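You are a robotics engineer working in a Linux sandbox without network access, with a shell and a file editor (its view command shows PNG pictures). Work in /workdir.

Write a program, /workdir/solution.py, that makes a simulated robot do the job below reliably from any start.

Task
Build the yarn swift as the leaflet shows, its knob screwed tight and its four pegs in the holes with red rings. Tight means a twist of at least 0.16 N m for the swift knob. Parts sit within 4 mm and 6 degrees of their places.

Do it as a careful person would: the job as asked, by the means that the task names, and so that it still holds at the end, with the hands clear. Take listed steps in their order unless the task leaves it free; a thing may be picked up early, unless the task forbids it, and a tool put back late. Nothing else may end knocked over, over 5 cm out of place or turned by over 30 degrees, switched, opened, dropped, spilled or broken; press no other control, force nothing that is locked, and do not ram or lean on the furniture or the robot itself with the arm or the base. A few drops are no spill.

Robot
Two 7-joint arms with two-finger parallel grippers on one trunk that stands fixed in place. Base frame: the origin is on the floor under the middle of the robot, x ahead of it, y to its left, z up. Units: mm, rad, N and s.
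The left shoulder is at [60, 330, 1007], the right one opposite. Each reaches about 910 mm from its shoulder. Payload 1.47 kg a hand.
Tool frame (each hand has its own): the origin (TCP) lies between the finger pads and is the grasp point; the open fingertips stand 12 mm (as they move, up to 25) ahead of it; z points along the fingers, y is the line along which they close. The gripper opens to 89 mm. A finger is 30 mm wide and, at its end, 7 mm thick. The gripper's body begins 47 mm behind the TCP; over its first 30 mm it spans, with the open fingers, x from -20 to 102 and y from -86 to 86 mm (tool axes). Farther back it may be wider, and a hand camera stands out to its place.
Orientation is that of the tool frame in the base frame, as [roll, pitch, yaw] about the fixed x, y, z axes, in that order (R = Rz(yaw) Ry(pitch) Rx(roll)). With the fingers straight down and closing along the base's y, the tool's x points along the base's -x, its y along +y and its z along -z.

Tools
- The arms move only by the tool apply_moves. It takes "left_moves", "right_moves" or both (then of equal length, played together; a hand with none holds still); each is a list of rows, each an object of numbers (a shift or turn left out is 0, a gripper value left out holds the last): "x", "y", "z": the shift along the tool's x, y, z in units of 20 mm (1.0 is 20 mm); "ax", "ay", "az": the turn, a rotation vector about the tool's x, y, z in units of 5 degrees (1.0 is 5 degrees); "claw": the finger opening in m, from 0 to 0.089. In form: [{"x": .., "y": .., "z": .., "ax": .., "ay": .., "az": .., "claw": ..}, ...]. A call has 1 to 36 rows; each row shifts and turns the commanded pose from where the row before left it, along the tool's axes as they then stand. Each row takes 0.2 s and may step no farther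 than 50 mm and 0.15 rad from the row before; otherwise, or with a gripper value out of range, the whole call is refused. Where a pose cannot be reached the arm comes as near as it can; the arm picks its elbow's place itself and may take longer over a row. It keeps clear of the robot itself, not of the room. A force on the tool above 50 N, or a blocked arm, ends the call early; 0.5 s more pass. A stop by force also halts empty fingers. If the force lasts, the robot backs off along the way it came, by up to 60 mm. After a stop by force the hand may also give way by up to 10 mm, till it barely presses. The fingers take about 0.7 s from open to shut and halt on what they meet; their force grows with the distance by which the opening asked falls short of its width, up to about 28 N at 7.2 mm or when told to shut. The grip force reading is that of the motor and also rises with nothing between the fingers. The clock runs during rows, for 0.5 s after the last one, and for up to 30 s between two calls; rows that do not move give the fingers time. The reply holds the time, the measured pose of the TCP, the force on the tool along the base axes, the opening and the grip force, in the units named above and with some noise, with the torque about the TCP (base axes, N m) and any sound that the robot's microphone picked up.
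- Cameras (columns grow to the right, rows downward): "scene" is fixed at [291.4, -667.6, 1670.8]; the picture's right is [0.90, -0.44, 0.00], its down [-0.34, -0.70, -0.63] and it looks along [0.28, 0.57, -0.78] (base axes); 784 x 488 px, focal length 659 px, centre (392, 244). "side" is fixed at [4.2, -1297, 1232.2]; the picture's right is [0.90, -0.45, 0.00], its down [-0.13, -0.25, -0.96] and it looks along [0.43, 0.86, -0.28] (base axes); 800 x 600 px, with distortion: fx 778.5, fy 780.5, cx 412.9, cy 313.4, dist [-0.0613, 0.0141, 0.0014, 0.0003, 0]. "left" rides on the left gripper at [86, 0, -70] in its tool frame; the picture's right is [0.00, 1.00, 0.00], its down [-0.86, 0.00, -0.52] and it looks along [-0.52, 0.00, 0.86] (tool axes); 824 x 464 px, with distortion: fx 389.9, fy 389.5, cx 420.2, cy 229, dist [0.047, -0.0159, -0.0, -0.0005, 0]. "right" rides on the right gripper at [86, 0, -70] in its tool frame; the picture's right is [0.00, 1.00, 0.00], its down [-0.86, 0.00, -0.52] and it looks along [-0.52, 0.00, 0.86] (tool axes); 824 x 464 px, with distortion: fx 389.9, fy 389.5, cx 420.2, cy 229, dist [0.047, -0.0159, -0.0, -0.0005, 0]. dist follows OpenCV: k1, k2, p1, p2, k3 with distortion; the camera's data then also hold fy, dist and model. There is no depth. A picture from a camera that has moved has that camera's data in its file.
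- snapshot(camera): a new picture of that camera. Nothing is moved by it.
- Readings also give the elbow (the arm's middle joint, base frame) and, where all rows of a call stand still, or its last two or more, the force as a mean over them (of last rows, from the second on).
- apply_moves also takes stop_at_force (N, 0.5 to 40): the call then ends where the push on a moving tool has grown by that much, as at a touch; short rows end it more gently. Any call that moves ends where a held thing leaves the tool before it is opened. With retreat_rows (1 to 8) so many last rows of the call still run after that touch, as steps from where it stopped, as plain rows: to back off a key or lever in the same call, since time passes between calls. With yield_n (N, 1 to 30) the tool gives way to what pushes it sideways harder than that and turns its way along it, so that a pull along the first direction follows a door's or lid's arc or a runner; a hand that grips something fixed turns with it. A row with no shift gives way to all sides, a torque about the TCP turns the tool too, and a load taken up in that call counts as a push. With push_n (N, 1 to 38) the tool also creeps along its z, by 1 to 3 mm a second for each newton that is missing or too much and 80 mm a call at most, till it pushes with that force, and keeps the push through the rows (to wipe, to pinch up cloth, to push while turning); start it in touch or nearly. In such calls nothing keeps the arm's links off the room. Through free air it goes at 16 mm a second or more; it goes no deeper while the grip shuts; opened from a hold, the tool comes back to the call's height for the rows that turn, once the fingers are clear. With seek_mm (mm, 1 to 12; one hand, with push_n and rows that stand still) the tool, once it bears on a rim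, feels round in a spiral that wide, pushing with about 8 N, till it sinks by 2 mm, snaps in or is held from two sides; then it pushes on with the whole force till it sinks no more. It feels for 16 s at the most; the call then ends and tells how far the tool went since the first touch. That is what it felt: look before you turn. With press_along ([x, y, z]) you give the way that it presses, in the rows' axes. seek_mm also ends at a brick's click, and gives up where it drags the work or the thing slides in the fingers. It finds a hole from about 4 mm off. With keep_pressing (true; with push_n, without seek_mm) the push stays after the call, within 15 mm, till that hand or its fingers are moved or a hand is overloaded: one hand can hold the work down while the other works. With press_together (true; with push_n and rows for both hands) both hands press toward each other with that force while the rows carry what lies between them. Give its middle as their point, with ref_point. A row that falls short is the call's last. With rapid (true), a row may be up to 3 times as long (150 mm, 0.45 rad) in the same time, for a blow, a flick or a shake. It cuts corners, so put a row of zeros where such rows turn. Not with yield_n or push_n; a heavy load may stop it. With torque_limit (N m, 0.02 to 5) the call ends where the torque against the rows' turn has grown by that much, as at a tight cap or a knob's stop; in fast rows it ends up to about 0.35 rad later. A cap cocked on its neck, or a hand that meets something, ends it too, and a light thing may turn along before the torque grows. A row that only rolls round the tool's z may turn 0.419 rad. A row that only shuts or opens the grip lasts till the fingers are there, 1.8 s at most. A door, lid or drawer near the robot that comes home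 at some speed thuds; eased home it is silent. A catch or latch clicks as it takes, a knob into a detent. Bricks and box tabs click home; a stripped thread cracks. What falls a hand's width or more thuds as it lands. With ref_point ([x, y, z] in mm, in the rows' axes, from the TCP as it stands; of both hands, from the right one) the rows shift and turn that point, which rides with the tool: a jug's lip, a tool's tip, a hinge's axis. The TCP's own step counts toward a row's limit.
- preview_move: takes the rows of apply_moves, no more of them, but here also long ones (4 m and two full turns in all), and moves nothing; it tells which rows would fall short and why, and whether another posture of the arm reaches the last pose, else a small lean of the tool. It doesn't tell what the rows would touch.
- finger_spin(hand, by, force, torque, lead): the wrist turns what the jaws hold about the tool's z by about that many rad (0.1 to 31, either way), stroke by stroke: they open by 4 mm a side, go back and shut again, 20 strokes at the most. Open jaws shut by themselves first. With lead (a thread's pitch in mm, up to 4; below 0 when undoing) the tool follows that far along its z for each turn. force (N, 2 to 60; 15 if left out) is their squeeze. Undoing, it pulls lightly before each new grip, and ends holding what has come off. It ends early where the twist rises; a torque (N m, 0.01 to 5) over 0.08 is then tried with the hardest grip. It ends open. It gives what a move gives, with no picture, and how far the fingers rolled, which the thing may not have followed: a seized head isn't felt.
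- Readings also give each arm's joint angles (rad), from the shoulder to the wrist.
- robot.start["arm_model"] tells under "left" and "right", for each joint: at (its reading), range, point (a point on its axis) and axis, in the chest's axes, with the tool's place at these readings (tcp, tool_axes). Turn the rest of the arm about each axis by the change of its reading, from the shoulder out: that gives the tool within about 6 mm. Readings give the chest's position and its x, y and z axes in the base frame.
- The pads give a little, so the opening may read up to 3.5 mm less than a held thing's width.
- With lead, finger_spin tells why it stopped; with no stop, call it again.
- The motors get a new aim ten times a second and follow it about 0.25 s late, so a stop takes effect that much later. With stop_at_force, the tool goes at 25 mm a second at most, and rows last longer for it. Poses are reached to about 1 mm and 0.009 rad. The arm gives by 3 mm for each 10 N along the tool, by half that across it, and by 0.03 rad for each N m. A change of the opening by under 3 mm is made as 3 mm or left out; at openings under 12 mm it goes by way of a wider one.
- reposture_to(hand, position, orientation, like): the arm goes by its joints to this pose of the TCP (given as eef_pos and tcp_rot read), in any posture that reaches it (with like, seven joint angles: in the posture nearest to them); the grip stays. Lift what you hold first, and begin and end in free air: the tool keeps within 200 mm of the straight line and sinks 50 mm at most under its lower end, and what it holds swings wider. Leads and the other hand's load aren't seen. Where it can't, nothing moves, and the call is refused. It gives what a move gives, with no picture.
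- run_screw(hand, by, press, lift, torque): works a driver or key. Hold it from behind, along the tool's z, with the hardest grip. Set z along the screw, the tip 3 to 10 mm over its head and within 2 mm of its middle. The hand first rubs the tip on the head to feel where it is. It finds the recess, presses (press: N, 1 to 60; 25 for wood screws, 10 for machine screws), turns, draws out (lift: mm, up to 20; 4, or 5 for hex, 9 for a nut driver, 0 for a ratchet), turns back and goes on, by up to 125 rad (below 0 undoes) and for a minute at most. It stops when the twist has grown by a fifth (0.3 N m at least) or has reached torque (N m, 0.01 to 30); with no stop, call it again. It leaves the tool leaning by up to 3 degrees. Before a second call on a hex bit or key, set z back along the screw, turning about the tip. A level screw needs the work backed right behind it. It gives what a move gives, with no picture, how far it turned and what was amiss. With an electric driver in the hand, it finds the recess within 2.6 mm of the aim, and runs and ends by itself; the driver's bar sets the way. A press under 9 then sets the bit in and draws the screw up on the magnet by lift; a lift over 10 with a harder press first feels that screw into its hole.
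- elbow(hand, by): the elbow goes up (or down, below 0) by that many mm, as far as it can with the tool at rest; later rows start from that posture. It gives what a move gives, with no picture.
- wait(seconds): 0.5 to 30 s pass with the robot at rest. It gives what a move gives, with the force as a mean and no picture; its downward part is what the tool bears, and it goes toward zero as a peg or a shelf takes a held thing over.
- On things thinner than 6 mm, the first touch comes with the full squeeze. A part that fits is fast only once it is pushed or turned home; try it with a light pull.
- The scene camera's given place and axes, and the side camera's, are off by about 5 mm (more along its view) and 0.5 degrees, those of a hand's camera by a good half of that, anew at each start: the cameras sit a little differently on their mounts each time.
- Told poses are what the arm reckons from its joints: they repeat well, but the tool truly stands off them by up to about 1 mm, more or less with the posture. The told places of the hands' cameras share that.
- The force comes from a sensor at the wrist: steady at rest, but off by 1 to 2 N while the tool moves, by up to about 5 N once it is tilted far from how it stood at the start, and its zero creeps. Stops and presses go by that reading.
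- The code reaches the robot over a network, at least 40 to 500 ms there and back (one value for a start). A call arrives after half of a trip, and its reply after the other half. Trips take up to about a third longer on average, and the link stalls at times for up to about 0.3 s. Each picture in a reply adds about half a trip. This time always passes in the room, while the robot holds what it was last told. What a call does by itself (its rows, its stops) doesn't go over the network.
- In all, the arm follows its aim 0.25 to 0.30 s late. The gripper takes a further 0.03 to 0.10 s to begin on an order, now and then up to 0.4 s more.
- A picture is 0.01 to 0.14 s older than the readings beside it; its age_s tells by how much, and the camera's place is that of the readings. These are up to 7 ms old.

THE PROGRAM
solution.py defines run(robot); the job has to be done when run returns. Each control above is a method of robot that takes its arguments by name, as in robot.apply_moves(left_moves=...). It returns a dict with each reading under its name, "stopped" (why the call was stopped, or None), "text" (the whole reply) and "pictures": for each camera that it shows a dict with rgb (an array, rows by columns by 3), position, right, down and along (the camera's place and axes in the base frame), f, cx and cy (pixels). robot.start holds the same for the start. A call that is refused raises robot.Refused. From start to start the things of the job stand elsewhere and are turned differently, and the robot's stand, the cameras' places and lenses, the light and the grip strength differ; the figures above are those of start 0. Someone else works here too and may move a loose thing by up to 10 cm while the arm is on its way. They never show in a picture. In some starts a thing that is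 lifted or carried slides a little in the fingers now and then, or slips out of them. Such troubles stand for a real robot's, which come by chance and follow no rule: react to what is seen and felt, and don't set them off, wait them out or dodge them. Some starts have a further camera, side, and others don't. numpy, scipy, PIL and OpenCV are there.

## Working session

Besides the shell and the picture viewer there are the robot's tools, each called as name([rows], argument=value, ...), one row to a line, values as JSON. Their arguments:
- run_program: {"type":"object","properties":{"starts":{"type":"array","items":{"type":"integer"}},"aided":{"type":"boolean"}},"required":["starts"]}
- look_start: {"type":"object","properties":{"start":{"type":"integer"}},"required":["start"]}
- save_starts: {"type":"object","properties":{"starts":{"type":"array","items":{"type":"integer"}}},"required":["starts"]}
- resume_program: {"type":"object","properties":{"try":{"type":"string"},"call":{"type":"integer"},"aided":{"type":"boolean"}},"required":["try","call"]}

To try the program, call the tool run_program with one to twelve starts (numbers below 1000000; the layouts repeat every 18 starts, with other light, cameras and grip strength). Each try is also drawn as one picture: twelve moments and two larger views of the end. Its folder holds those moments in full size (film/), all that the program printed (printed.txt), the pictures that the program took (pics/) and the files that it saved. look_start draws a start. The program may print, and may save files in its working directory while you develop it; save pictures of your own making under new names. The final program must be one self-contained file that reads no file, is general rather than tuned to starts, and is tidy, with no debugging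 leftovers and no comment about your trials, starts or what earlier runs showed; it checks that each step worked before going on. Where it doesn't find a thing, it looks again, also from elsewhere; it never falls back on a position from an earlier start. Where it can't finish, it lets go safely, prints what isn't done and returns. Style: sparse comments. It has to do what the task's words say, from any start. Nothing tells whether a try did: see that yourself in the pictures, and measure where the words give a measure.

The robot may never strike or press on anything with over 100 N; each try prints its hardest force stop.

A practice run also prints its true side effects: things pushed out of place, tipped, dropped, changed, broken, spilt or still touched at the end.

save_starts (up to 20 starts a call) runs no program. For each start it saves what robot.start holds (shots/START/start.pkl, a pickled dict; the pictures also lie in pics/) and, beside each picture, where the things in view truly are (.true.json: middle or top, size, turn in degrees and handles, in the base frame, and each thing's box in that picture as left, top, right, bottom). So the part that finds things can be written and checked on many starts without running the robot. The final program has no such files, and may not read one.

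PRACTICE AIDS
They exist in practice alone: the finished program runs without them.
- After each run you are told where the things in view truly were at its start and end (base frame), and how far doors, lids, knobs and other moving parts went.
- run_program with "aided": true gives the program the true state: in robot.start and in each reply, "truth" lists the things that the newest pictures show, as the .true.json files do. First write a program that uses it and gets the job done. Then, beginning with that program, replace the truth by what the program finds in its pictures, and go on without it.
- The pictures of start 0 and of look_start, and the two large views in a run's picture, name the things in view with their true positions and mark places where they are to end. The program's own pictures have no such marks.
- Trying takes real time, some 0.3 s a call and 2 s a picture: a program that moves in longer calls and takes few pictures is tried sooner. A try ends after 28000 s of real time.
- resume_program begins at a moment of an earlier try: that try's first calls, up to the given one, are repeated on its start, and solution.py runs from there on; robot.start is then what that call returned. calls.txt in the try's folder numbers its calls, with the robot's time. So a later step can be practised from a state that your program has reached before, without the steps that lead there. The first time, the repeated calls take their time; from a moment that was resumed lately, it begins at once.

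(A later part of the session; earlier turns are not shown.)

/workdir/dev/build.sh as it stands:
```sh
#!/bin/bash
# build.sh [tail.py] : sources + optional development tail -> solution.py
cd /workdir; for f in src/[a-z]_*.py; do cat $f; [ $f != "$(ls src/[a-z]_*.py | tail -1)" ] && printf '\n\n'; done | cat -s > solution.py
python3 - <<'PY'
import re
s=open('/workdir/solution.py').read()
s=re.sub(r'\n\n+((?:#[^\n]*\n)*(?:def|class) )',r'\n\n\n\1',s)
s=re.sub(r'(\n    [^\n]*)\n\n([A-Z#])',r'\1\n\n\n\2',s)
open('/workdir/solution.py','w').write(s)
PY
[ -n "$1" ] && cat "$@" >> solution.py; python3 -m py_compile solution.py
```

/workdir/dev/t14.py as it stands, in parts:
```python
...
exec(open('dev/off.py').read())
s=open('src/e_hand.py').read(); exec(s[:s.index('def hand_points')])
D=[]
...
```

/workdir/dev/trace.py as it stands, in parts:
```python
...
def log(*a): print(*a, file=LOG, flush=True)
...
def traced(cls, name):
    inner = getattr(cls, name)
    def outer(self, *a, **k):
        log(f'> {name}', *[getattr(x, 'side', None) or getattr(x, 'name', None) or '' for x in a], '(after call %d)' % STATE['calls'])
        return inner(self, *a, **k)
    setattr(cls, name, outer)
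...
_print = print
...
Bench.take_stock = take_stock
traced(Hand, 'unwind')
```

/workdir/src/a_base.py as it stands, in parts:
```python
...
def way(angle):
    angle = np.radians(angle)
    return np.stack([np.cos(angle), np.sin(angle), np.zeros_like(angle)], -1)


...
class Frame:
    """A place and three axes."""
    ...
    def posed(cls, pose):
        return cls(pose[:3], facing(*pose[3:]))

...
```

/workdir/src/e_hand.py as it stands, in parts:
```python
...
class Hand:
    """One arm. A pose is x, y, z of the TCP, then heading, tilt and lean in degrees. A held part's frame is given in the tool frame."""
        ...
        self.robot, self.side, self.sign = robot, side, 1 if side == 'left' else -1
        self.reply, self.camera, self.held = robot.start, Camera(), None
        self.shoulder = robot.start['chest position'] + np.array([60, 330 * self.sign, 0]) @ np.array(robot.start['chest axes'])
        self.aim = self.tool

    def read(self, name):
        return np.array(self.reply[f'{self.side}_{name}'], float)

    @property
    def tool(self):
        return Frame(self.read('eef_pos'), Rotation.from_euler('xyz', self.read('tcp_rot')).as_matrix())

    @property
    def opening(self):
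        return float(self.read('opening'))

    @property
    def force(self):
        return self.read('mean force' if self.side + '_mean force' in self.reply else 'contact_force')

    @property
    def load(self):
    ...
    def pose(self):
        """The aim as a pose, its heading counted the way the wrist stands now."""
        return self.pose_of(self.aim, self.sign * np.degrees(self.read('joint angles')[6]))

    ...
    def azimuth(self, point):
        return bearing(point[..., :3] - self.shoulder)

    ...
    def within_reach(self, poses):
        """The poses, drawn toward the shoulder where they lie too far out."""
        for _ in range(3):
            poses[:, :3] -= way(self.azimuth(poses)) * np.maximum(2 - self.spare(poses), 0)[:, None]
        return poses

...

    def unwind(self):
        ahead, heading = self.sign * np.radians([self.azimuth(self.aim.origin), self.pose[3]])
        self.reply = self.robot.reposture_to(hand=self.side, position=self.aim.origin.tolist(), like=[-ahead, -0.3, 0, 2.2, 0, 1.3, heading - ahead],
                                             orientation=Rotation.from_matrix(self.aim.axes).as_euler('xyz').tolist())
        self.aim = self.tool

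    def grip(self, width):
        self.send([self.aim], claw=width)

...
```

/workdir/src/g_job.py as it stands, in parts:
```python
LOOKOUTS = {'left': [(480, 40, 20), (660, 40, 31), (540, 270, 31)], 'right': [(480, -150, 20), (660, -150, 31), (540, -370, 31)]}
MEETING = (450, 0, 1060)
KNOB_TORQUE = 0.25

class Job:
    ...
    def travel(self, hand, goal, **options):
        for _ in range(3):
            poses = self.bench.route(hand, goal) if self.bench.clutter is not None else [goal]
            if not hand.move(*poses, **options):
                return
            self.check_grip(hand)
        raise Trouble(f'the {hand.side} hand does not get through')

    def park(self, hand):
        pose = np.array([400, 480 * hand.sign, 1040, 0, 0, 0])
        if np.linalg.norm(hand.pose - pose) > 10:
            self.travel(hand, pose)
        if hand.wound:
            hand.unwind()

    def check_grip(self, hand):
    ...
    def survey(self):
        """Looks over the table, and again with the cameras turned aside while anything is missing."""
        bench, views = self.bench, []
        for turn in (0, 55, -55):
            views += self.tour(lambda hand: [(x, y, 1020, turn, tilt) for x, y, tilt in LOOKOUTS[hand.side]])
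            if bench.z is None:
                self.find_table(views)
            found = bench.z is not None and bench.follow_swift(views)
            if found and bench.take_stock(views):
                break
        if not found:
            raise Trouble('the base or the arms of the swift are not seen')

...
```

run_program(starts=[0,1,2,3,4,5], aided=true)

```text
start 0: the program ran to its end; ended at 1284 s after 536 calls; force stops 0; side effects: none; picture: runs/036_start0/film.png
truly, at the start (base frame, mm): swift base middle [671.0, -42.0, 758.0], turned -115.0 degrees; bearing ring middle [459.0, -164.0, 728.0], turned 111.0 degrees; lower swift arm middle [602.0, 215.0, 730.0], turned -2.0 degrees; upper swift arm middle [631.0, -356.0, 730.0], turned -7.0 degrees; swift peg middle [649.0, 114.0, 783.0], turned -73.0 degrees; swift peg middle [711.0, 133.0, 783.0], turned -73.0 degrees; swift peg middle [642.0, -233.0, 783.0], turned -72.0 degrees; swift peg middle [703.0, -213.0, 783.0], turned -72.0 degrees; swift knob middle [539.0, -22.0, 729.0], turned 76.0 degrees; large counterweight middle [465.0, -680.0, 726.0], turned -90.0 degrees; braiding stand top middle [530.0, -505.0, 743.0], turned -90.0 degrees; peg block middle [680.0, 123.0, 732.0], turned -73.0 degrees; rest block middle [530.0, -505.0, 727.0], turned -90.0 degrees; braiding stand leg middle [680.0, -539.0, 821.0], turned -90.0 degrees; braiding stand leg middle [680.0, -471.0, 821.0], turned -90.0 degrees; braiding stand base middle [630.0, -725.0, 747.0], turned -90.0 degrees
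truly, at the end (base frame, mm): swift base middle [669.0, -43.0, 758.0], turned -117.0 degrees; bearing ring middle [669.0, -44.0, 758.0], turned 119.0 degrees; lower swift arm middle [669.0, -43.0, 776.0], turned -50.0 degrees; upper swift arm middle [669.0, -43.0, 776.0], turned 40.0 degrees; swift peg middle [824.0, -49.0, 729.0], turned 7.0 degrees; swift peg middle [759.0, 32.0, 825.0], turned -72.0 degrees; swift peg middle [594.0, 47.0, 825.0], turned -35.0 degrees; swift peg middle [564.0, -41.0, 729.0], turned -41.0 degrees; swift knob middle [669.0, -43.0, 796.0], turned 68.0 degrees; braiding stand top middle [530.0, -505.0, 743.0], turned -90.0 degrees; rest block middle [530.0, -505.0, 727.0], turned -90.0 degrees; braiding stand leg middle [680.0, -471.0, 821.0], turned -90.0 degrees; braiding stand leg middle [680.0, -539.0, 821.0], turned -90.0 degrees; large counterweight middle [465.0, -680.0, 726.0], turned -90.0 degrees; braiding stand leg middle [740.0, -471.0, 821.0], turned -90.0 degrees; braiding stand leg middle [740.0, -539.0, 821.0], turned -90.0 degrees
Setback: the left hand does not get through.
  truth [('swift knob', [539.0, -22.0, 729.0], 76.0, 0)] found [('lower arm', [603.0, 214.0, 731.0], 178, 0), ('upper arm', [631.0, -357.0, 731.0], 173, 0), ('knob', [539.0, -23.0, 730.0], 0, 0)]
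DROP peg left [631.3  90.6 880.9 -16.8  -0.    0. ]
Setback: dropped on purpose.
  truth [('swift knob', [669.0, -43.0, 796.0], 68.0, 0)] found []
DROP peg right [616.6  -4.5 900.4  31.5  -0.   -0. ]
Setback: dropped on purpose.
  truth [('swift peg', [564.0, -41.0, 729.0], -41.0, 89), ('swift knob', [669.0, -43.0, 796.0], 68.0, 0)] found [('peg/0', [565.0, -42.0, 731.0], -132, 0)]
Setback: the peg is not between the fingers.
  truth [('swift peg', [564.0, -41.0, 729.0], -41.0, 89), ('swift knob', [669.0, -43.0, 796.0], 68.0, 0)] found [('peg/0', [564.0, -42.0, 731.0], -132, 0)]
Setback: the peg is not between the fingers.
  truth [('swift peg', [564.0, -41.0, 729.0], -41.0, 89), ('swift knob', [669.0, -43.0, 796.0], 68.0, 0)] found []
Setback: the peg is not where it was.
  truth [('swift peg', [824.0, -49.0, 729.0], 7.0, 89), ('swift peg', [564.0, -41.0, 729.0], -41.0, 89), ('swift knob', [669.0, -43.0, 796.0], 68.0, 0)] found []
Setback: the peg is not where it was.
  truth [('swift peg', [824.0, -49.0, 729.0], 7.0, 89), ('swift peg', [564.0, -41.0, 729.0], -41.0, 89), ('swift knob', [669.0, -43.0, 796.0], 68.0, 0)] found []
Setback: the peg is not where it was.
  truth [('swift peg', [824.0, -49.0, 729.0], 7.0, 89), ('swift peg', [564.0, -41.0, 729.0], -41.0, 89), ('swift knob', [669.0, -43.0, 796.0], 68.0, 0)] found [('peg/0', [823.0, -51.0, 732.0], 107, 25)]
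Setback: the peg or its seat is out of reach.
  truth [('swift peg', [824.0, -49.0, 729.0], 7.0, 89), ('swift peg', [564.0, -41.0, 729.0], -41.0, 89), ('swift knob', [669.0, -43.0, 796.0], 68.0, 0)] found [('peg/0', [823.0, -51.0, 731.0], 107, 0)]
Setback: the peg or its seat is out of reach.
  truth [('swift peg', [824.0, -49.0, 729.0], 7.0, 89), ('swift peg', [564.0, -41.0, 729.0], -41.0, 89), ('swift knob', [669.0, -43.0, 796.0], 68.0, 0)] found [('peg/0', [564.0, -42.0, 731.0], -132, 0)]
Setback: the peg is not between the fingers.
Not done: peg not on, peg not on

start 1: the program ran to its end; ended at 991 s after 376 calls; force stops 0; side effects: none; picture: runs/036_start1/film.png
truly, at the start (base frame, mm): swift base middle [543.0, -128.0, 758.0], turned -10.0 degrees; bearing ring middle [343.0, -21.0, 728.0], turned -171.0 degrees; lower swift arm middle [472.0, 112.0, 730.0], turned 2.0 degrees; upper swift arm middle [538.0, -397.0, 730.0], turned -180.0 degrees; swift peg middle [441.0, 13.0, 783.0], turned -74.0 degrees; swift peg middle [502.0, 31.0, 783.0], turned -74.0 degrees; swift peg middle [465.0, -289.0, 783.0], turned -86.0 degrees; swift peg middle [528.0, -285.0, 783.0], turned -86.0 degrees; swift knob middle [361.0, -319.0, 729.0], turned 53.0 degrees; peg block middle [471.0, 22.0, 732.0], turned -74.0 degrees; braiding stand leg middle [580.0, -571.0, 821.0], turned -90.0 degrees; peg block middle [496.0, -287.0, 732.0], turned -86.0 degrees; braiding stand leg middle [640.0, -571.0, 821.0], turned -90.0 degrees; braiding stand leg middle [580.0, -639.0, 821.0], turned -90.0 degrees; braiding stand top middle [430.0, -605.0, 743.0], turned -90.0 degrees; rest block middle [430.0, -605.0, 727.0], turned -90.0 degrees
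truly, at the end (base frame, mm): swift base middle [543.0, -128.0, 758.0], turned -12.0 degrees; bearing ring middle [543.0, -129.0, 758.0], turned -163.0 degrees; lower swift arm middle [543.0, -128.0, 776.0], turned -57.0 degrees; upper swift arm middle [543.0, -128.0, 776.0], turned -147.0 degrees; swift peg middle [441.0, 13.0, 783.0], turned -74.0 degrees; swift peg middle [566.0, -28.0, 729.0], turned -58.0 degrees; swift peg middle [465.0, -289.0, 783.0], turned -86.0 degrees; swift peg middle [445.0, -191.0, 825.0], turned -91.0 degrees; swift knob middle [543.0, -128.0, 796.0], turned 87.0 degrees; braiding stand leg middle [580.0, -571.0, 821.0], turned -90.0 degrees; braiding stand top middle [430.0, -605.0, 743.0], turned -90.0 degrees; braiding stand leg middle [580.0, -639.0, 821.0], turned -90.0 degrees; braiding stand leg middle [640.0, -571.0, 821.0], turned -90.0 degrees; rest block middle [430.0, -605.0, 727.0], turned -90.0 degrees; braiding stand leg middle [640.0, -639.0, 821.0], turned -90.0 degrees; peg block middle [496.0, -287.0, 732.0], turned -86.0 degrees
Setback: the upper arm is not between the fingers.
  truth [('swift knob', [361.0, -319.0, 729.0], 53.0, 0)] found [('upper arm', [553.0, -454.0, 731.0], 176, 0), ('knob', [361.0, -320.0, 730.0], 0, 0)]
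DROP peg right [ 458.3 -208.6  902.9   12.7    0.    -0. ]
Setback: dropped on purpose.
  truth [('swift knob', [543.0, -128.0, 796.0], 87.0, 0)] found []
DROP peg left [470.7 -30.7 891.7 -41.1  -0.   -0. ]
Setback: dropped on purpose.
  truth [('swift peg', [566.0, -28.0, 729.0], -57.0, 89), ('swift knob', [543.0, -128.0, 796.0], 87.0, 0)] found [('peg/0', [575.0, -23.0, 731.0], -147, 0)]
Setback: the peg is not where it was.
  truth [('swift peg', [566.0, -28.0, 729.0], -58.0, 89), ('swift knob', [543.0, -128.0, 796.0], 87.0, 0)] found [('peg/0', [566.0, -30.0, 731.0], 31, 0)]
Setback: the peg is not between the fingers.
  truth [('swift peg', [566.0, -28.0, 729.0], -58.0, 89), ('swift knob', [543.0, -128.0, 796.0], 87.0, 0)] found [('peg/0', [566.0, -30.0, 731.0], 31, 0)]
Setback: the peg is not between the fingers.
  truth [('swift peg', [566.0, -28.0, 729.0], -58.0, 89), ('swift knob', [543.0, -128.0, 796.0], 87.0, 0)] found [('peg/0', [566.0, -30.0, 731.0], 31, 0)]
Setback: the peg is not between the fingers.
Not done: peg not on, peg not on, peg not on

start 2: the program ran to its end; ended at 1139 s after 465 calls; force stops 0; side effects: none; picture: runs/036_start2/film.png
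truly, at the start (base frame, mm): swift base middle [633.0, -35.0, 758.0], turned 91.0 degrees; bearing ring middle [409.0, -25.0, 728.0], turned -122.0 degrees; lower swift arm middle [529.0, 255.0, 730.0], turned 3.0 degrees; upper swift arm middle [630.0, -305.0, 730.0], turned 2.0 degrees; swift peg middle [440.0, 56.0, 783.0], turned -67.0 degrees; swift peg middle [499.0, 82.0, 783.0], turned -67.0 degrees; swift peg middle [566.0, -152.0, 783.0], turned -92.0 degrees; swift peg middle [630.0, -154.0, 783.0], turned -92.0 degrees; swift knob middle [435.0, -146.0, 729.0], turned -111.0 degrees; peg block middle [470.0, 69.0, 732.0], turned -67.0 degrees; peg block middle [598.0, -153.0, 732.0], turned -92.0 degrees; braiding stand leg middle [630.0, -421.0, 821.0], turned -90.0 degrees; braiding stand top middle [480.0, -455.0, 743.0], turned -90.0 degrees; braiding stand leg middle [690.0, -421.0, 821.0], turned -90.0 degrees; rest block middle [480.0, -455.0, 727.0], turned -90.0 degrees
truly, at the end (base frame, mm): swift base middle [631.0, -36.0, 758.0], turned 90.0 degrees; bearing ring middle [631.0, -36.0, 758.0], turned -100.0 degrees; lower swift arm middle [631.0, -37.0, 776.0], turned -59.0 degrees; upper swift arm middle [631.0, -36.0, 776.0], turned 32.0 degrees; swift peg middle [532.0, -98.0, 825.0], turned -93.0 degrees; swift peg middle [693.0, -137.0, 825.0], turned -145.0 degrees; swift peg middle [571.0, 63.0, 825.0], turned -70.0 degrees; swift peg middle [729.0, -131.0, 729.0], turned 163.0 degrees; swift knob middle [631.0, -36.0, 796.0], turned -118.0 degrees; braiding stand top middle [480.0, -455.0, 743.0], turned -90.0 degrees; braiding stand leg middle [630.0, -489.0, 821.0], turned -90.0 degrees; braiding stand leg middle [630.0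, -421.0, 821.0], turned -90.0 degrees; rest block middle [480.0, -455.0, 727.0], turned -90.0 degrees; large counterweight middle [415.0, -630.0, 726.0], turned -90.0 degrees; braiding stand leg middle [690.0, -489.0, 821.0], turned -90.0 degrees; braiding stand leg middle [690.0, -421.0, 821.0], turned -90.0 degrees
Setback: the bearing ring is not in the fingers.
  truth [('swift knob', [435.0, -146.0, 729.0], -111.0, 0)] found [('upper arm', [629.0, -305.0, 730.0], -178, 0), ('lower arm', [528.0, 254.0, 730.0], -177, 0), ('bearing ring', [444.0, -27.0, 728.0], 0, 0), ('knob', [434.0, -145.0, 729.0], 0, 0)]
Setback: the upper arm is not in the fingers.
  truth [('swift knob', [435.0, -146.0, 729.0], -111.0, 0)] found [('upper arm', [628.0, -304.0, 730.0], -177, 0), ('knob', [434.0, -145.0, 729.0], 0, 0)]
DROP peg right [ 650.5 -148.4  880.5   17.4   -0.     0. ]
Setback: dropped on purpose.
  truth [('swift knob', [631.0, -36.0, 796.0], -118.0, 0)] found []
DROP peg right [ 669.6 -101.8  879.6   30.5   20.     0. ]
Setback: dropped on purpose.
  truth [('swift knob', [631.0, -36.0, 796.0], -118.0, 0)] found []
Setback: the peg is not where it was.
  truth [('swift peg', [729.0, -131.0, 729.0], 163.0, 89), ('swift knob', [631.0, -36.0, 796.0], -118.0, 0)] found []
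Setback: the peg is not where it was.
  truth [('swift peg', [729.0, -131.0, 729.0], 163.0, 89), ('swift knob', [631.0, -36.0, 796.0], -118.0, 0)] found []
Setback: the peg is not where it was.
  truth [('swift peg', [729.0, -131.0, 729.0], 163.0, 89), ('swift knob', [631.0, -36.0, 796.0], -118.0, 0)] found []
Setback: the peg is not where it was.
  truth [('swift peg', [729.0, -131.0, 729.0], 163.0, 89), ('swift knob', [631.0, -36.0, 796.0], -118.0, 0)] found []
Setback: the peg is not where it was.
Not done: peg not on

start 3: the program ran to its end; ended at 1118 s after 465 calls; force stops 0; side effects: none; picture: runs/036_start3/film.png
truly, at the start (base frame, mm): swift base middle [558.0, -45.0, 758.0], turned 10.0 degrees; bearing ring middle [386.0, -39.0, 728.0], turned -164.0 degrees; lower swift arm middle [526.0, 206.0, 730.0], turned -3.0 degrees; upper swift arm middle [556.0, -350.0, 730.0], turned -3.0 degrees; swift peg middle [636.0, 93.0, 783.0], turned -62.0 degrees; swift peg middle [692.0, 124.0, 783.0], turned -62.0 degrees; swift peg middle [511.0, -197.0, 783.0], turned -71.0 degrees; swift peg middle [571.0, -176.0, 783.0], turned -71.0 degrees; swift knob middle [445.0, 89.0, 729.0], turned 102.0 degrees; peg block middle [541.0, -187.0, 732.0], turned -71.0 degrees; peg block middle [664.0, 108.0, 732.0], turned -62.0 degrees; braiding stand leg middle [630.0, -471.0, 821.0], turned -90.0 degrees; leaflet middle [875.0, -19.0, 853.0], turned -98.0 degrees; braiding stand top middle [480.0, -505.0, 743.0], turned -90.0 degrees; braiding stand leg middle [690.0, -471.0, 821.0], turned -90.0 degrees
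truly, at the end (base frame, mm): swift base middle [566.0, -55.0, 758.0], turned 20.0 degrees; bearing ring middle [566.0, -55.0, 758.0], turned -130.0 degrees; lower swift arm middle [566.0, -55.0, 776.0], turned -78.0 degrees; upper swift arm middle [566.0, -55.0, 776.0], turned 12.0 degrees; swift peg middle [451.0, -79.0, 825.0], turned -127.0 degrees; swift peg middle [693.0, 123.0, 783.0], turned -12.0 degrees; swift peg middle [-103.0, 176.0, 55.0], turned -80.0 degrees; swift peg middle [563.0, -178.0, 784.0], turned -71.0 degrees; swift knob middle [566.0, -55.0, 796.0], turned 121.0 degrees; braiding stand top middle [480.0, -505.0, 743.0], turned -90.0 degrees; braiding stand leg middle [630.0, -471.0, 821.0], turned -90.0 degrees; braiding stand leg middle [630.0, -539.0, 821.0], turned -90.0 degrees; rest block middle [480.0, -505.0, 727.0], turned -90.0 degrees; braiding stand leg middle [690.0, -471.0, 821.0], turned -90.0 degrees; braiding stand leg middle [690.0, -539.0, 821.0], turned -90.0 degrees; large counterweight middle [415.0, -680.0, 726.0], turned -90.0 degrees
DROP peg right [ 535.2 -185.1  931.4   20.8   -0.     0. ]
Setback: dropped on purpose.
  truth [('swift knob', [558.0, -45.0, 796.0], 108.0, 0)] found []
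DROP peg left [660.2  20.9 890.9 -21.3  -0.1   0.2]
Setback: dropped on purpose.
  truth [('swift peg', [606.0, 26.0, 729.0], 84.0, 89), ('swift knob', [558.0, -45.0, 796.0], 108.0, 0)] found [('peg/0', [606.0, 26.0, 731.0], 168, 7)]
Setback: the peg is not where it was.
  truth [('swift peg', [607.0, 25.0, 729.0], 84.0, 89), ('swift peg', [-103.0, 176.0, 55.0], -80.0, 89), ('swift knob', [567.0, -55.0, 796.0], 120.0, 0)] found [('peg/0', [607.0, 24.0, 731.0], 167, 0)]
Setback: the peg is not between the fingers.
  truth [('swift peg', [607.0, 25.0, 729.0], 84.0, 89), ('swift peg', [-103.0, 176.0, 55.0], -80.0, 89), ('swift knob', [567.0, -55.0, 796.0], 120.0, 0)] found [('peg/0', [606.0, 25.0, 731.0], 167, 0)]
Setback: the peg is not where it was.
  truth [('swift peg', [614.0, 24.0, 729.0], 85.0, 89), ('swift peg', [-103.0, 176.0, 55.0], -80.0, 89), ('swift knob', [566.0, -55.0, 796.0], 121.0, 0)] found [('peg/0', [614.0, 24.0, 731.0], 168, 0)]
Setback: the left hand does not get through.
Setback: it found no way there; nothing moved.
Setback: it found no way there; nothing moved.
Setback: it found no way there; nothing moved.
Not done: peg not on, peg not on, peg not on

start 4: the program ran to its end; ended at 768 s after 349 calls; force stops 0; side effects: none; picture: runs/036_start4/film.png
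truly, at the start (base frame, mm): swift base middle [617.0, -94.0, 758.0], turned 89.0 degrees; bearing ring middle [433.0, -36.0, 728.0], turned -123.0 degrees; lower swift arm middle [584.0, 110.0, 730.0], turned 2.0 degrees; upper swift arm middle [579.0, -340.0, 730.0], turned -1.0 degrees; swift peg middle [554.0, 43.0, 783.0], turned -91.0 degrees; swift peg middle [618.0, 42.0, 783.0], turned -91.0 degrees; swift peg middle [533.0, -274.0, 783.0], turned -79.0 degrees; swift peg middle [596.0, -262.0, 783.0], turned -79.0 degrees; swift knob middle [452.0, -274.0, 729.0], turned 85.0 degrees; peg block middle [586.0, 43.0, 732.0], turned -91.0 degrees; peg block middle [564.0, -268.0, 732.0], turned -79.0 degrees; braiding stand leg middle [680.0, -521.0, 821.0], turned -90.0 degrees; braiding stand top middle [530.0, -555.0, 743.0], turned -90.0 degrees
truly, at the end (base frame, mm): swift base middle [616.0, -94.0, 758.0], turned 89.0 degrees; bearing ring middle [616.0, -94.0, 758.0], turned -93.0 degrees; lower swift arm middle [616.0, -94.0, 776.0], turned 52.0 degrees; upper swift arm middle [616.0, -94.0, 776.0], turned -38.0 degrees; swift peg middle [689.0, -2.0, 825.0], turned -98.0 degrees; swift peg middle [544.0, -186.0, 825.0], turned -95.0 degrees; swift peg middle [709.0, -166.0, 825.0], turned -50.0 degrees; swift peg middle [524.0, -22.0, 825.0], turned -50.0 degrees; swift knob middle [616.0, -94.0, 796.0], turned 40.0 degrees; braiding stand top middle [530.0, -555.0, 743.0], turned -90.0 degrees; rest block middle [530.0, -555.0, 727.0], turned -90.0 degrees; braiding stand leg middle [680.0, -521.0, 821.0], turned -90.0 degrees; braiding stand leg middle [680.0, -589.0, 821.0], turned -90.0 degrees; large counterweight middle [465.0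, -730.0, 726.0], turned -90.0 degrees; braiding stand leg middle [740.0, -521.0, 821.0], turned -90.0 degrees; peg block middle [564.0, -268.0, 732.0], turned -79.0 degrees
DROP peg left [618.3  42.6 879.8 -20.    0.   -0. ]
Setback: dropped on purpose.
  truth [('swift knob', [616.0, -94.0, 796.0], 40.0, 0)] found []
DROP peg right [554.   44.2 866.8  40.   -0.   -0. ]
Setback: dropped on purpose.
  truth [('swift knob', [616.0, -94.0, 796.0], 40.0, 0)] found []
  truth [('swift knob', [616.0, -94.0, 796.0], 40.0, 0)] found []
The swift is built, its knob is tight and its four pegs are in the red-ringed holes.

start 5: the program ran to its end; ended at 1016 s after 479 calls; force stops 0; side effects: none; picture: runs/036_start5/film.png
truly, at the start (base frame, mm): swift base middle [591.0, -53.0, 758.0], turned 142.0 degrees; bearing ring middle [428.0, 73.0, 728.0], turned -85.0 degrees; lower swift arm middle [568.0, 186.0, 730.0], turned 175.0 degrees; upper swift arm middle [615.0, -317.0, 730.0], turned 5.0 degrees; swift peg middle [551.0, 97.0, 783.0], turned -76.0 degrees; swift peg middle [613.0, 112.0, 783.0], turned -76.0 degrees; swift peg middle [480.0, -203.0, 783.0], turned -107.0 degrees; swift peg middle [541.0, -222.0, 783.0], turned -107.0 degrees; swift knob middle [368.0, -19.0, 729.0], turned 114.0 degrees; peg block middle [511.0, -213.0, 732.0], turned -107.0 degrees; peg block middle [582.0, 104.0, 732.0], turned -76.0 degrees; braiding stand leg middle [630.0, -471.0, 821.0], turned -90.0 degrees; braiding stand top middle [480.0, -505.0, 743.0], turned -90.0 degrees; braiding stand leg middle [690.0, -471.0, 821.0], turned -90.0 degrees
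truly, at the end (base frame, mm): swift base middle [591.0, -54.0, 758.0], turned 142.0 degrees; bearing ring middle [591.0, -54.0, 758.0], turned -74.0 degrees; lower swift arm middle [591.0, -54.0, 776.0], turned 125.0 degrees; upper swift arm middle [591.0, -54.0, 776.0], turned 35.0 degrees; swift peg middle [658.0, -150.0, 825.0], turned -88.0 degrees; swift peg middle [587.0, 42.0, 739.0], turned -25.0 degrees; swift peg middle [523.0, 41.0, 825.0], turned -93.0 degrees; swift peg middle [495.0, -122.0, 825.0], turned -64.0 degrees; swift knob middle [591.0, -54.0, 796.0], turned 131.0 degrees; braiding stand top middle [480.0, -505.0, 743.0], turned -90.0 degrees; braiding stand leg middle [630.0, -471.0, 821.0], turned -90.0 degrees; braiding stand leg middle [630.0, -539.0, 821.0], turned -90.0 degrees; rest block middle [480.0, -505.0, 727.0], turned -90.0 degrees; braiding stand leg middle [690.0, -471.0, 821.0], turned -90.0 degrees; braiding stand leg middle [690.0, -539.0, 821.0], turned -90.0 degrees; large counterweight middle [415.0, -680.0, 726.0], turned -90.0 degrees
Setback: the bearing ring is not between the fingers.
DROP peg right [ 656.3 -151.5  902.5   34.6    0.    -0. ]
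Setback: dropped on purpose.
  truth [('swift knob', [591.0, -54.0, 796.0], 131.0, 0)] found []
DROP peg left [569.   77.4 881.4 -27.7  -0.   -0. ]
Setback: dropped on purpose.
  truth [('swift knob', [591.0, -54.0, 796.0], 131.0, 0)] found []
  truth [('swift peg', [587.0, 42.0, 739.0], -25.0, 102), ('swift knob', [591.0, -54.0, 796.0], 131.0, 0)] found []
Setback: the peg is not where it was.
  truth [('swift peg', [587.0, 42.0, 739.0], -25.0, 102), ('swift knob', [591.0, -54.0, 796.0], 131.0, 0)] found []
Setback: the peg is not where it was.
  truth [('swift peg', [587.0, 42.0, 739.0], -25.0, 102), ('swift knob', [591.0, -54.0, 796.0], 131.0, 0)] found []
Setback: the peg is not where it was.
  truth [('swift peg', [587.0, 42.0, 739.0], -25.0, 102), ('swift knob', [591.0, -54.0, 796.0], 131.0, 0)] found []
Setback: the peg is not where it was.
  truth [('swift peg', [587.0, 42.0, 739.0], -25.0, 102), ('swift knob', [591.0, -54.0, 796.0], 131.0, 0)] found []
Setback: the peg is not between the fingers.
Not done: peg not on
```

```bash
cd /workdir; grep -v -e ' fit ' -e agree runs/036_start0/trace.txt | head -40 | cut -c1-330; echo; grep -n '!! ' runs/036_start3/trace.txt | cut -c1-100
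```

```text
  #1 5s l [ 399.   479.8 1038.5] F [ 0.2 -0.4 -0.1] op 88.8   
  #2 11s r [ 400.6 -479.9 1039.7] F [ 0.3 -0.2 -0.2] op 88.8   
> survey (after call 2)
  #3 15s l [ 479.8   40.5 1019.2] F [0.2 0.1 0. ] op 88.8   
  pic 1 call 5  j [ 0.6 -0.1  0.1  2.1 -0.3  0.9  0.8]
  #6 19s l [ 659.5   39.6 1020.3] F [ 0.   0.2 -0.1] op 88.8   
  pic 2 call 8  j [ 0.5  0.3 -0.   1.7 -0.4  0.7  0.7]
  #9 24s l [ 539.8  269.7 1018.8] F [ 0.2  0.2 -0.1] op 88.8   
  pic 3 call 11  j [ 0.3 -0.3 -0.2  2.4 -0.3  0.5  0.3]
  #12 28s l [ 399.9  479.1 1038.5] F [0.5 0.1 0. ] op 88.8   
  #13 30s r [ 480.6 -149.2 1020. ] F [-0.3 -0.7 -0.6] op 88.8   
  pic 4 call 15  j [-0.1 -0.4  0.6  2.3  0.1  0.8  0.4]
  #16 34s r [ 660.8 -150.  1019. ] F [ 0.2 -1.1 -0.7] op 88.8   
  pic 5 call 18  j [-0.2  0.2  0.6  1.9 -0.5  0.6  0.7]
  #19 38s r [ 540.4 -369.3 1019.4] F [-0.6 -0.3 -1.1] op 88.8   
  pic 6 call 21  j [-0.4 -0.3  0.3  2.4  0.3  0.5 -0.3]
  #22 42s r [ 400.2 -479.2 1040.3] F [0.2 0.1 0.1] op 88.8   
  #23 46s l [597.4 215.3 954.7] F [-0.1  0.2  0. ] op 88.8   
  pic 7 call 25  j [ 0.6  0.3 -0.5  1.7  0.1  1.1 -1.8]
  #26 51s l [597.3 215.5 954.2] F [-0.6 -0.2  0.8] op 88.8   
  pic 8 call 28  j [ 0.8  0.3 -0.7  1.7  0.2  1.2 -0.2]
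  #29 56s l [597.6 215.1 954. ] F [ 0.3 -0.2  0.4] op 88.8   
  pic 9 call 31  j [ 1.   0.4 -1.   1.7  0.4  1.2  1.5]
  #32 62s l [ 400.2  479.6 1038.8] F [0.1 0.1 0.4] op 88.8   
  #33 65s r [ 610.1 -352.2  953.8] F [ 0.4  0.5 -0.2] op 88.8   
  pic 10 call 35  j [-0.3  0.3  0.3  1.7 -0.1  1.1  1.8]
  #36 70s r [ 609.4 -352.3  954.1] F [ 0.1 -0.3 -0.2] op 88.8   
  pic 11 call 38  j [-0.6  0.3  0.6  1.7 -0.2  1.1  0.1]
  #39 76s r [ 609.1 -351.9  954.1] F [ 0.  -0.1 -0.2] op 88.8   
  pic 12 call 41  j [-0.8  0.4  0.9  1.7 -0.3  1.2 -1.5]
  #42 81s r [ 399.8 -479.  1040. ] F [ 0.1 -0.2 -0.1] op 88.8   
= stock 12 1 [('lower arm', [602.0, 214.0, 731.0], 178), ('upper arm', [631.0, -357.0, 731.0], 173), ('bearing ring', [459.0, -165.0, 729.0], 0), ('knob', [539.0, -23.0, 730.0], 0), ('peg', [642.0, -233.0, 784.0], 0), ('peg', [649.0, 112.0, 784.0], 0), ('peg', [710.0, 131.0, 784.0], 0), ('peg', [703.0, -213.0, 784.0], 0)]
> add bearing ring (after call 42)
> pick right   (after call 42)
  #43 91s r [ 459.6 -164.1  827.4] F [ 0.4  0.1 -0.4] op 55.9   
  pic 13 call 45  j [-1.5 -0.3  1.9  2.4  0.4  0.7 -0.3]
  #46 95s r [ 460.1 -164.2  787.5] F [ 0.3 -0.1 -0.3] op 55.9   
  #47 96s r [ 459.1 -163.7  787.5] F [ 0.2 -0.2 -0.1] op 55.9   
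  #48 98s r [ 458.9 -164.6  787.5] F [ 0.2 -0.2 -0.1] op 55.9   
  #49 103s r [ 458.6 -164.8  747.3] F [-0.  -0.3  0.2] op 55.9 {'stop_at_force': 6}  

268:!! DROP peg [ 535.2 -185.1  931.4   20.8   -0.     0. ]
270:!! Setback: dropped on purpose.
361:!! DROP peg [660.2  20.9 890.9 -21.3  -0.1   0.2]
363:!! Setback: dropped on purpose.
429:!! Setback: the peg is not where it was.
493:!! Setback: the peg is not between the fingers.
560:!! Setback: the peg is not where it was.
703:!! Setback: the left hand does not get through.
753:!! Setback: it found no way there; nothing moved.
755:!! Setback: it found no way there; nothing moved.
757:!! Setback: it found no way there; nothing moved.
767:!! Not done: peg not on, peg not on, peg not on
```

View /workdir/runs/036_start3/film.png

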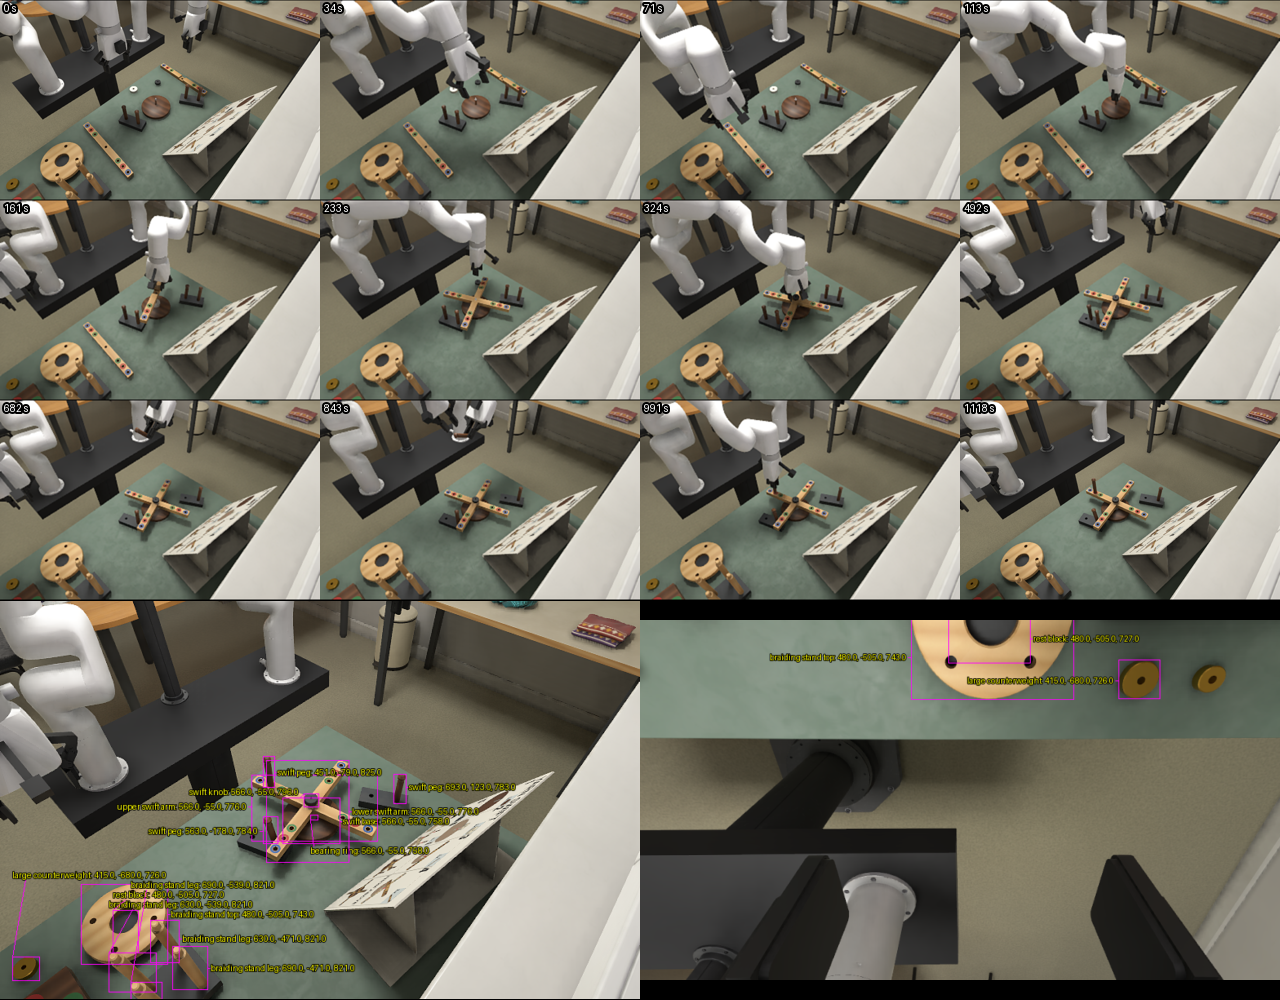

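```bash
cd /workdir; grep -n -B8 'does not get through' runs/036_start0/trace.txt | grep -v -e ' fit ' -e agree | cut -c1-420; echo; sed -n '405,432p;470,494p;540,561p;690,704p' runs/036_start3/trace.txt | grep -v -e agree | cut -c1-260 | grep -v 'fit .* \(6\|12\|18\) \['
```

```text
125-  #76 162s l [565.5 215.5 749. ] F [0.  0.2 0.6] op 28.1   
126-  #77 165s l [564.8 215.5 778.5] F [-0.  -0.1 -0.6] op 28.1   
127-> present left   (after call 77)
128-  #78 168s l [644.7  -6.  849.7] F [ 0.6 -0.6 -0.8] op 28.1   left hand out of reach, approached as far as the arm can: row 13 (row 13: joint 1 at its end (1 is at the shoulder); short by 8.0 mm and 0.035 rad)
129-  #79 170s l [644.3  -6.2 850. ] F [ 0.2  0.  -0.9] op 28.1   left hand out of reach, approached as far as the arm can: row 3 (row 3: joint 1 at its end (1 is at the shoulder); short by 8.0 mm and 0.017 rad)
130-  #80 171s l [644.7  -7.3 850.6] F [ 0.2  0.  -1. ] op 28.1   left hand out of reach, approached as far as the arm can: row 3 (row 3: joint 1 at its end (1 is at the shoulder); short by 8.0 mm and 0.017 rad)
131:!! Setback: the left hand does not get through.

> add peg (after call 241)
> pick left   (after call 241)
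  #242 647s l [636.3  30.6 827.1] F [-0.1 -0.3  0.2] op 33.6   
  pic 49 call 244  j [ 2.9 -1.3 -1.8  1.2 -1.1  1.4  0.7]
    fit peg/0 1 [606.6  24.3 721.7] 167.1 moved [-1.6  0.4 -0. ] lean 7.2 69/98
  #245 650s l [633.6  18.8 800.7] F [-3.8 -3.6 16.5] op 35.9   heard: thud
  #246 652s l [635.   33.3 774.3] F [-0.  -1.6  3.9] op 41.6   
  #247 653s l [635.1  25.6 788.7] F [-0.4 -0.3  0.1] op 33.2   heard: thud, thud
  #248 658s l [632.7  21.8 750.2] F [0.8 0.5 1.5] op 33.2 {'stop_at_force': 6}  
  pic 50 call 250  j [ 2.9 -1.4 -1.9  1.2 -1.2  1.3  0.7]
  #251 661s l [632.3  21.6 748.7] F [ 0.1 -0.2  0.4] op 16.0   
  #252 664s l [631.3  21.2 779.5] F [-0.1 -0.3 -0.2] op 16.0   
> hand_over left (after call 252)
  #253 669s l [ 450.2   37.  1064.7] F [-0.4 -0.5  0.1] op 16.0   
  pic 51 call 255 held swift peg off(tool) [-0.9  1.   2.6] tilt 47 j [ 2.  -1.  -1.2  2.2 -0.5  0.8  2.5]
    fit peg/0 1 [ 449.9   -0.2 1061.4] -90.8 moved [ 0.  -0.1 -0. ] lean 44.9 42/104
    in hand [ 0.  -0.1 -0. ] [0. 0. 0.]
  #256 676s r [ 448.2  -66.6 1140.3] F [ 0.1 -0.3  0.8] op 33.2   
  pic 52 call 258  j [ 0.2 -0.3  0.1  2.   0.8  1.2  0. ]
    fit peg 1 [ 450.6   43.  1029.7] -0.5 moved [ 0.2 -1.5 -0. ] lean 45.1 33/105
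!! Setback: the peg is not where it was.
  #259 682s r [ 399.9 -480.  1039.6] F [-0.6 -0.3  0.3] op 33.2   
> put_back left (after call 259)
  #260 687s l [632.3  21.6 800.2] F [ 0.  -0.6  0. ] op 16.0   
= stock 6 5 [('peg', [572.0, -176.0, 784.0], 0), ('peg', [692.0, 123.0, 784.0], 0), ('peg', [537.0, 56.0, 784.0], 0), ('peg/0', [607.0, 24.0, 731.0], 167)]
> add peg (after call 285)
> pick left   (after call 285)
  #286 750s l [629.7  18.7 829.1] F [ 0.6 -0.9 -0.1] op 33.2   
  pic 59 call 288  j [ 3.  -1.1 -2.1  1.3 -0.9  1.3  0.7]
    fit peg/0 1 [606.7  24.2 721.4] 167.4 moved [ 0.4  0.2 -0.1] lean 0.0 107/121
  #289 753s l [629.1  19.  789.3] F [ 0.1 -0.8  0. ] op 33.2   
  #290 758s l [629.   18.7 762.8] F [0.2 0.2 0.9] op 33.2 {'stop_at_force': 6} row 17 (left hand): FORCE 
  #291 759s l [628.9  18.6 762.8] F [0.2 0.5 1.9] op 33.2 {'stop_at_force': 6} row 4 (left hand): FORCE 
  #292 761s l [628.8  18.7 812.8] F [-0.2 -0.5  0.2] op 33.2   
!! Setback: the peg is not between the fingers.
  #293 766s l [ 400.1  480.1 1040.3] F [-0.3 -0.3  0. ] op 33.2   
  #317 814s l [629.1  19.1 789.6] F [ 0.2 -0.8 -0. ] op 33.2   
  #318 816s l [630.4  19.  789.5] F [ 0.1 -0.7  0.2] op 33.2   
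  #319 817s l [630.3  18.8 789.6] F [ 0.1 -0.8  0.1] op 33.2   
  #320 823s l [631.   19.9 752.6] F [1.3 1.7 4.7] op 32.8 {'stop_at_force': 6} row 22 (left hand): FORCE 
  #321 824s l [631.9  19.8 751.8] F [0.5 0.8 3.9] op 32.8 {'stop_at_force': 6}  
  pic 67 call 323  j [ 3.1 -1.1 -2.2  1.3 -0.9  1.1  0.7]
  #324 827s l [631.2  19.4 749.8] F [ 0.2 -0.4  1.4] op 16.0   
  #325 830s l [631.1  19.7 779.1] F [ 0.1 -0.3 -0.4] op 16.0   
> hand_over left (after call 325)
  #326 835s l [ 451.9   38.8 1062.8] F [ 0.  -0.6  0.6] op 15.5   
  pic 68 call 328 held swift peg off(tool) [0.2 0.1 8.6] tilt 65 j [ 1.7 -0.6 -1.1  2.2  0.2  0.8  1.9]
    fit peg/0 1 [ 451.8    1.2 1060.5] -90.7 moved [-0.  -0.1 -0. ] lean 45.2 29/102
    in hand [-0.  -0.1 -0. ] [ 0. -0.  0.]
  #329 841s r [ 450.2  -64.4 1143.5] F [ 0.5 -0.3  0.8] op 33.2   
  pic 69 call 331  j [-0.3 -0.6  0.6  2.1  0.7  1.   1. ]
    fit peg 1 [ 456.    45.8 1030.2] -30.9 moved [ 2.3  3.  -0. ] lean 44.8 16/90
!! Setback: the peg is not where it was.
  #332 848s r [ 399.1 -479.3 1039.3] F [-0.6 -0.3 -0.1] op 33.2   
  #414 1013s l [691.4 123.3 847.8] F [ 0.7 -0.9  0.4] op 32.8   
  #415 1014s l [692.3 124.1 848. ] F [ 0.6 -0.8  0.6] op 32.8   
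  #416 1016s l [692.3 122.7 848. ] F [ 0.6 -0.8  0.5] op 32.8   
  #417 1021s l [693.1 122.4 807.6] F [ 0.4 -0.9  0.5] op 32.8 {'stop_at_force': 6}  
  pic 85 call 419  j [ 2.7 -1.3 -1.8  1.4 -1.4  1.2  0.6]
  #420 1024s l [693.2 122.5 807.6] F [ 0.4 -0.9  0.5] op 16.0   
  #421 1026s l [693.5 122.4 837.7] F [ 0.4 -0.8  0.2] op 16.0   
> present left   (after call 421)
  #422 1029s l [684.1 -16.7 898.4] F [ 0.5 -0.9 -0.1] op 16.0   left hand out of reach, approached as far as the arm can: row 8 (row 8: joint 1 at its end (1 is at the shoulder); short by 15.0 mm and 0.017 rad)
  #423 1030s l [683.5 -16.8 899.4] F [ 0.5 -1.   0.3] op 16.0   left hand out of reach, approached as far as the arm can: row 3 (row 3: joint 1 at its end (1 is at the shoulder); short by 13.0 mm and 0.017 rad)
  #424 1032s l [683.4 -16.9 898.9] F [ 0.6 -1.   0.3] op 16.0   left hand out of reach, approached as far as the arm can: row 3 (row 3: joint 1 at its end (1 is at the shoulder); short by 13.0 mm and 0.017 rad)
!! Setback: the left hand does not get through.
  #425 1037s l [ 400.5  479.9 1039.4] F [ 0.1 -0.5  0.2] op 16.0   
```

```bash
cd /workdir; cp -r src old/src_v4; python3 - <<'E'
p='src/e_hand.py'; s=open(p).read()
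s=s.replace('''    @property
    def wound(self):
        """Whether the shoulder has drifted toward the ends of its joints."""
        return np.abs(self.read('joint angles')[[0, 2]]).max() > 1.9

''','')
i=s.index('    def unwind'); j=s.index('    def grip(')
s=s[:i]+'''    def swing(self, pose):
        """Goes through free air by the joints, to a posture with the elbow up. Tells whether there was a way."""
        frame = Frame.posed(self.within_reach(np.array([pose], float))[0])
        ahead, heading = self.sign * np.radians([self.azimuth(frame.origin), pose[3]])
        try:
            self.reply = self.robot.reposture_to(hand=self.side, position=frame.origin.tolist(), like=[-ahead, 0, 0, 2, 0, 1, heading - ahead],
                                                 orientation=Rotation.from_matrix(frame.axes).as_euler('xyz').tolist())
        except self.robot.Refused:
            return False
        self.aim = frame
        return True

'''+s[j:]
open(p,'w').write(s)
p='src/g_job.py'; s=open(p).read()
s=s.replace("MEETING = (450, 0, 1060)\n","HIGH, MEETING = 1020, (450, 0, 1060)\n")
s=s.replace('''        for _ in range(3):
            poses = self.bench.route''','''        if not hand.held and hand.pose[2] > HIGH - 10:
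            hand.swing([*goal[:2], max(goal[2], HIGH), *goal[3:]])
        for _ in range(3):
            poses = self.bench.route''')
s=s.replace('''            self.travel(hand, pose)
        if hand.wound:
            hand.unwind()
''','''            self.travel(hand, pose)
''')
s=s.replace('''        if hand.wound:
            self.park(hand)
''','')
s=s.replace("(x, y, 1020, turn, tilt)","(x, y, HIGH, turn, tilt)")
open(p,'w').write(s)
p='dev/trace.py'; s=open(p).read()
s=s.replace("traced(Hand, 'unwind')\n","""_swing = Hand.swing
def swing(self, pose):
    t, j = self.reply['t'], self.read('joint angles'); out = _swing(self, pose)
    log('  swing', self.side, out, np.array(pose), j, '->', self.read('joint angles'), '%.0fs' % (self.reply['t'] - t), 'off', self.tool.origin - self.aim.origin, self.reply['stopped'] or ''); return out
Hand.swing = swing
""")
open(p,'w').write(s)
E
cat > dev/x11.py <<'E'


_add = Job.add
class Enough(Exception): pass
def add(self, kind):
    if len(self.bench.built) > 3: raise Enough
    return _add(self, kind)
Job.add = add
_run2 = run
def run(robot):
    try: _run2(robot)
    except Enough: _print('enough')
E
dev/build.sh dev/trace.py dev/x11.py
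```

```text
(no output)
```

run_program(starts=[0,3], aided=true)

```text
start 0: the program ran to its end; ended at 228 s after 120 calls; force stops 0; side effects: none; picture: runs/037_start0/film.png
truly, at the start (base frame, mm): swift base middle [671.0, -42.0, 758.0], turned -115.0 degrees; bearing ring middle [459.0, -164.0, 728.0], turned 111.0 degrees; lower swift arm middle [602.0, 215.0, 730.0], turned -2.0 degrees; upper swift arm middle [631.0, -356.0, 730.0], turned -7.0 degrees; swift peg middle [649.0, 114.0, 783.0], turned -73.0 degrees; swift peg middle [711.0, 133.0, 783.0], turned -73.0 degrees; swift peg middle [642.0, -233.0, 783.0], turned -72.0 degrees; swift peg middle [703.0, -213.0, 783.0], turned -72.0 degrees; swift knob middle [539.0, -22.0, 729.0], turned 76.0 degrees; large counterweight middle [465.0, -680.0, 726.0], turned -90.0 degrees; braiding stand top middle [530.0, -505.0, 743.0], turned -90.0 degrees; peg block middle [680.0, 123.0, 732.0], turned -73.0 degrees; rest block middle [530.0, -505.0, 727.0], turned -90.0 degrees; braiding stand leg middle [680.0, -539.0, 821.0], turned -90.0 degrees; braiding stand leg middle [680.0, -471.0, 821.0], turned -90.0 degrees; braiding stand base middle [630.0, -725.0, 747.0], turned -90.0 degrees
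truly, at the end (base frame, mm): swift base middle [671.0, -42.0, 758.0], turned -115.0 degrees; bearing ring middle [670.0, -42.0, 758.0], turned 122.0 degrees; lower swift arm middle [671.0, -42.0, 776.0], turned -50.0 degrees; upper swift arm middle [671.0, -42.0, 776.0], turned 40.0 degrees; swift peg middle [649.0, 114.0, 783.0], turned -73.0 degrees; swift peg middle [711.0, 133.0, 783.0], turned -73.0 degrees; swift peg middle [642.0, -233.0, 783.0], turned -72.0 degrees; swift peg middle [703.0, -213.0, 783.0], turned -72.0 degrees; swift knob middle [539.0, -22.0, 729.0], turned 76.0 degrees; peg block middle [672.0, -223.0, 732.0], turned -72.0 degrees; peg block middle [680.0, 123.0, 732.0], turned -73.0 degrees; leaflet middle [942.0, -115.0, 853.0], turned -97.0 degrees; braiding stand leg middle [680.0, -471.0, 821.0], turned -90.0 degrees; braiding stand leg middle [740.0, -471.0, 821.0], turned -90.0 degrees
enough

start 3: the program ran to its end; ended at 227 s after 116 calls; force stops 0; side effects: none; picture: runs/037_start3/film.png
truly, at the start (base frame, mm): swift base middle [558.0, -45.0, 758.0], turned 10.0 degrees; bearing ring middle [386.0, -39.0, 728.0], turned -164.0 degrees; lower swift arm middle [526.0, 206.0, 730.0], turned -3.0 degrees; upper swift arm middle [556.0, -350.0, 730.0], turned -3.0 degrees; swift peg middle [636.0, 93.0, 783.0], turned -62.0 degrees; swift peg middle [692.0, 124.0, 783.0], turned -62.0 degrees; swift peg middle [511.0, -197.0, 783.0], turned -71.0 degrees; swift peg middle [571.0, -176.0, 783.0], turned -71.0 degrees; swift knob middle [445.0, 89.0, 729.0], turned 102.0 degrees; peg block middle [541.0, -187.0, 732.0], turned -71.0 degrees; peg block middle [664.0, 108.0, 732.0],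 turned -62.0 degrees; braiding stand leg middle [630.0, -471.0, 821.0], turned -90.0 degrees; leaflet middle [875.0, -19.0, 853.0], turned -98.0 degrees; braiding stand top middle [480.0, -505.0, 743.0], turned -90.0 degrees; braiding stand leg middle [690.0, -471.0, 821.0], turned -90.0 degrees
truly, at the end (base frame, mm): swift base middle [558.0, -45.0, 758.0], turned 10.0 degrees; bearing ring middle [558.0, -45.0, 758.0], turned -144.0 degrees; lower swift arm middle [558.0, -45.0, 776.0], turned -65.0 degrees; upper swift arm middle [558.0, -45.0, 776.0], turned 25.0 degrees; swift peg middle [636.0, 93.0, 783.0], turned -62.0 degrees; swift peg middle [692.0, 124.0, 783.0], turned -62.0 degrees; swift peg middle [511.0, -197.0, 783.0], turned -71.0 degrees; swift peg middle [571.0, -176.0, 783.0], turned -71.0 degrees; swift knob middle [445.0, 89.0, 729.0], turned 102.0 degrees; peg block middle [541.0, -187.0, 732.0], turned -71.0 degrees; peg block middle [664.0, 108.0, 732.0], turned -62.0 degrees; leaflet middle [875.0, -19.0, 853.0], turned -98.0 degrees; braiding stand leg middle [630.0, -471.0, 821.0], turned -90.0 degrees; braiding stand leg middle [690.0, -471.0, 821.0], turned -90.0 degrees
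enough
```

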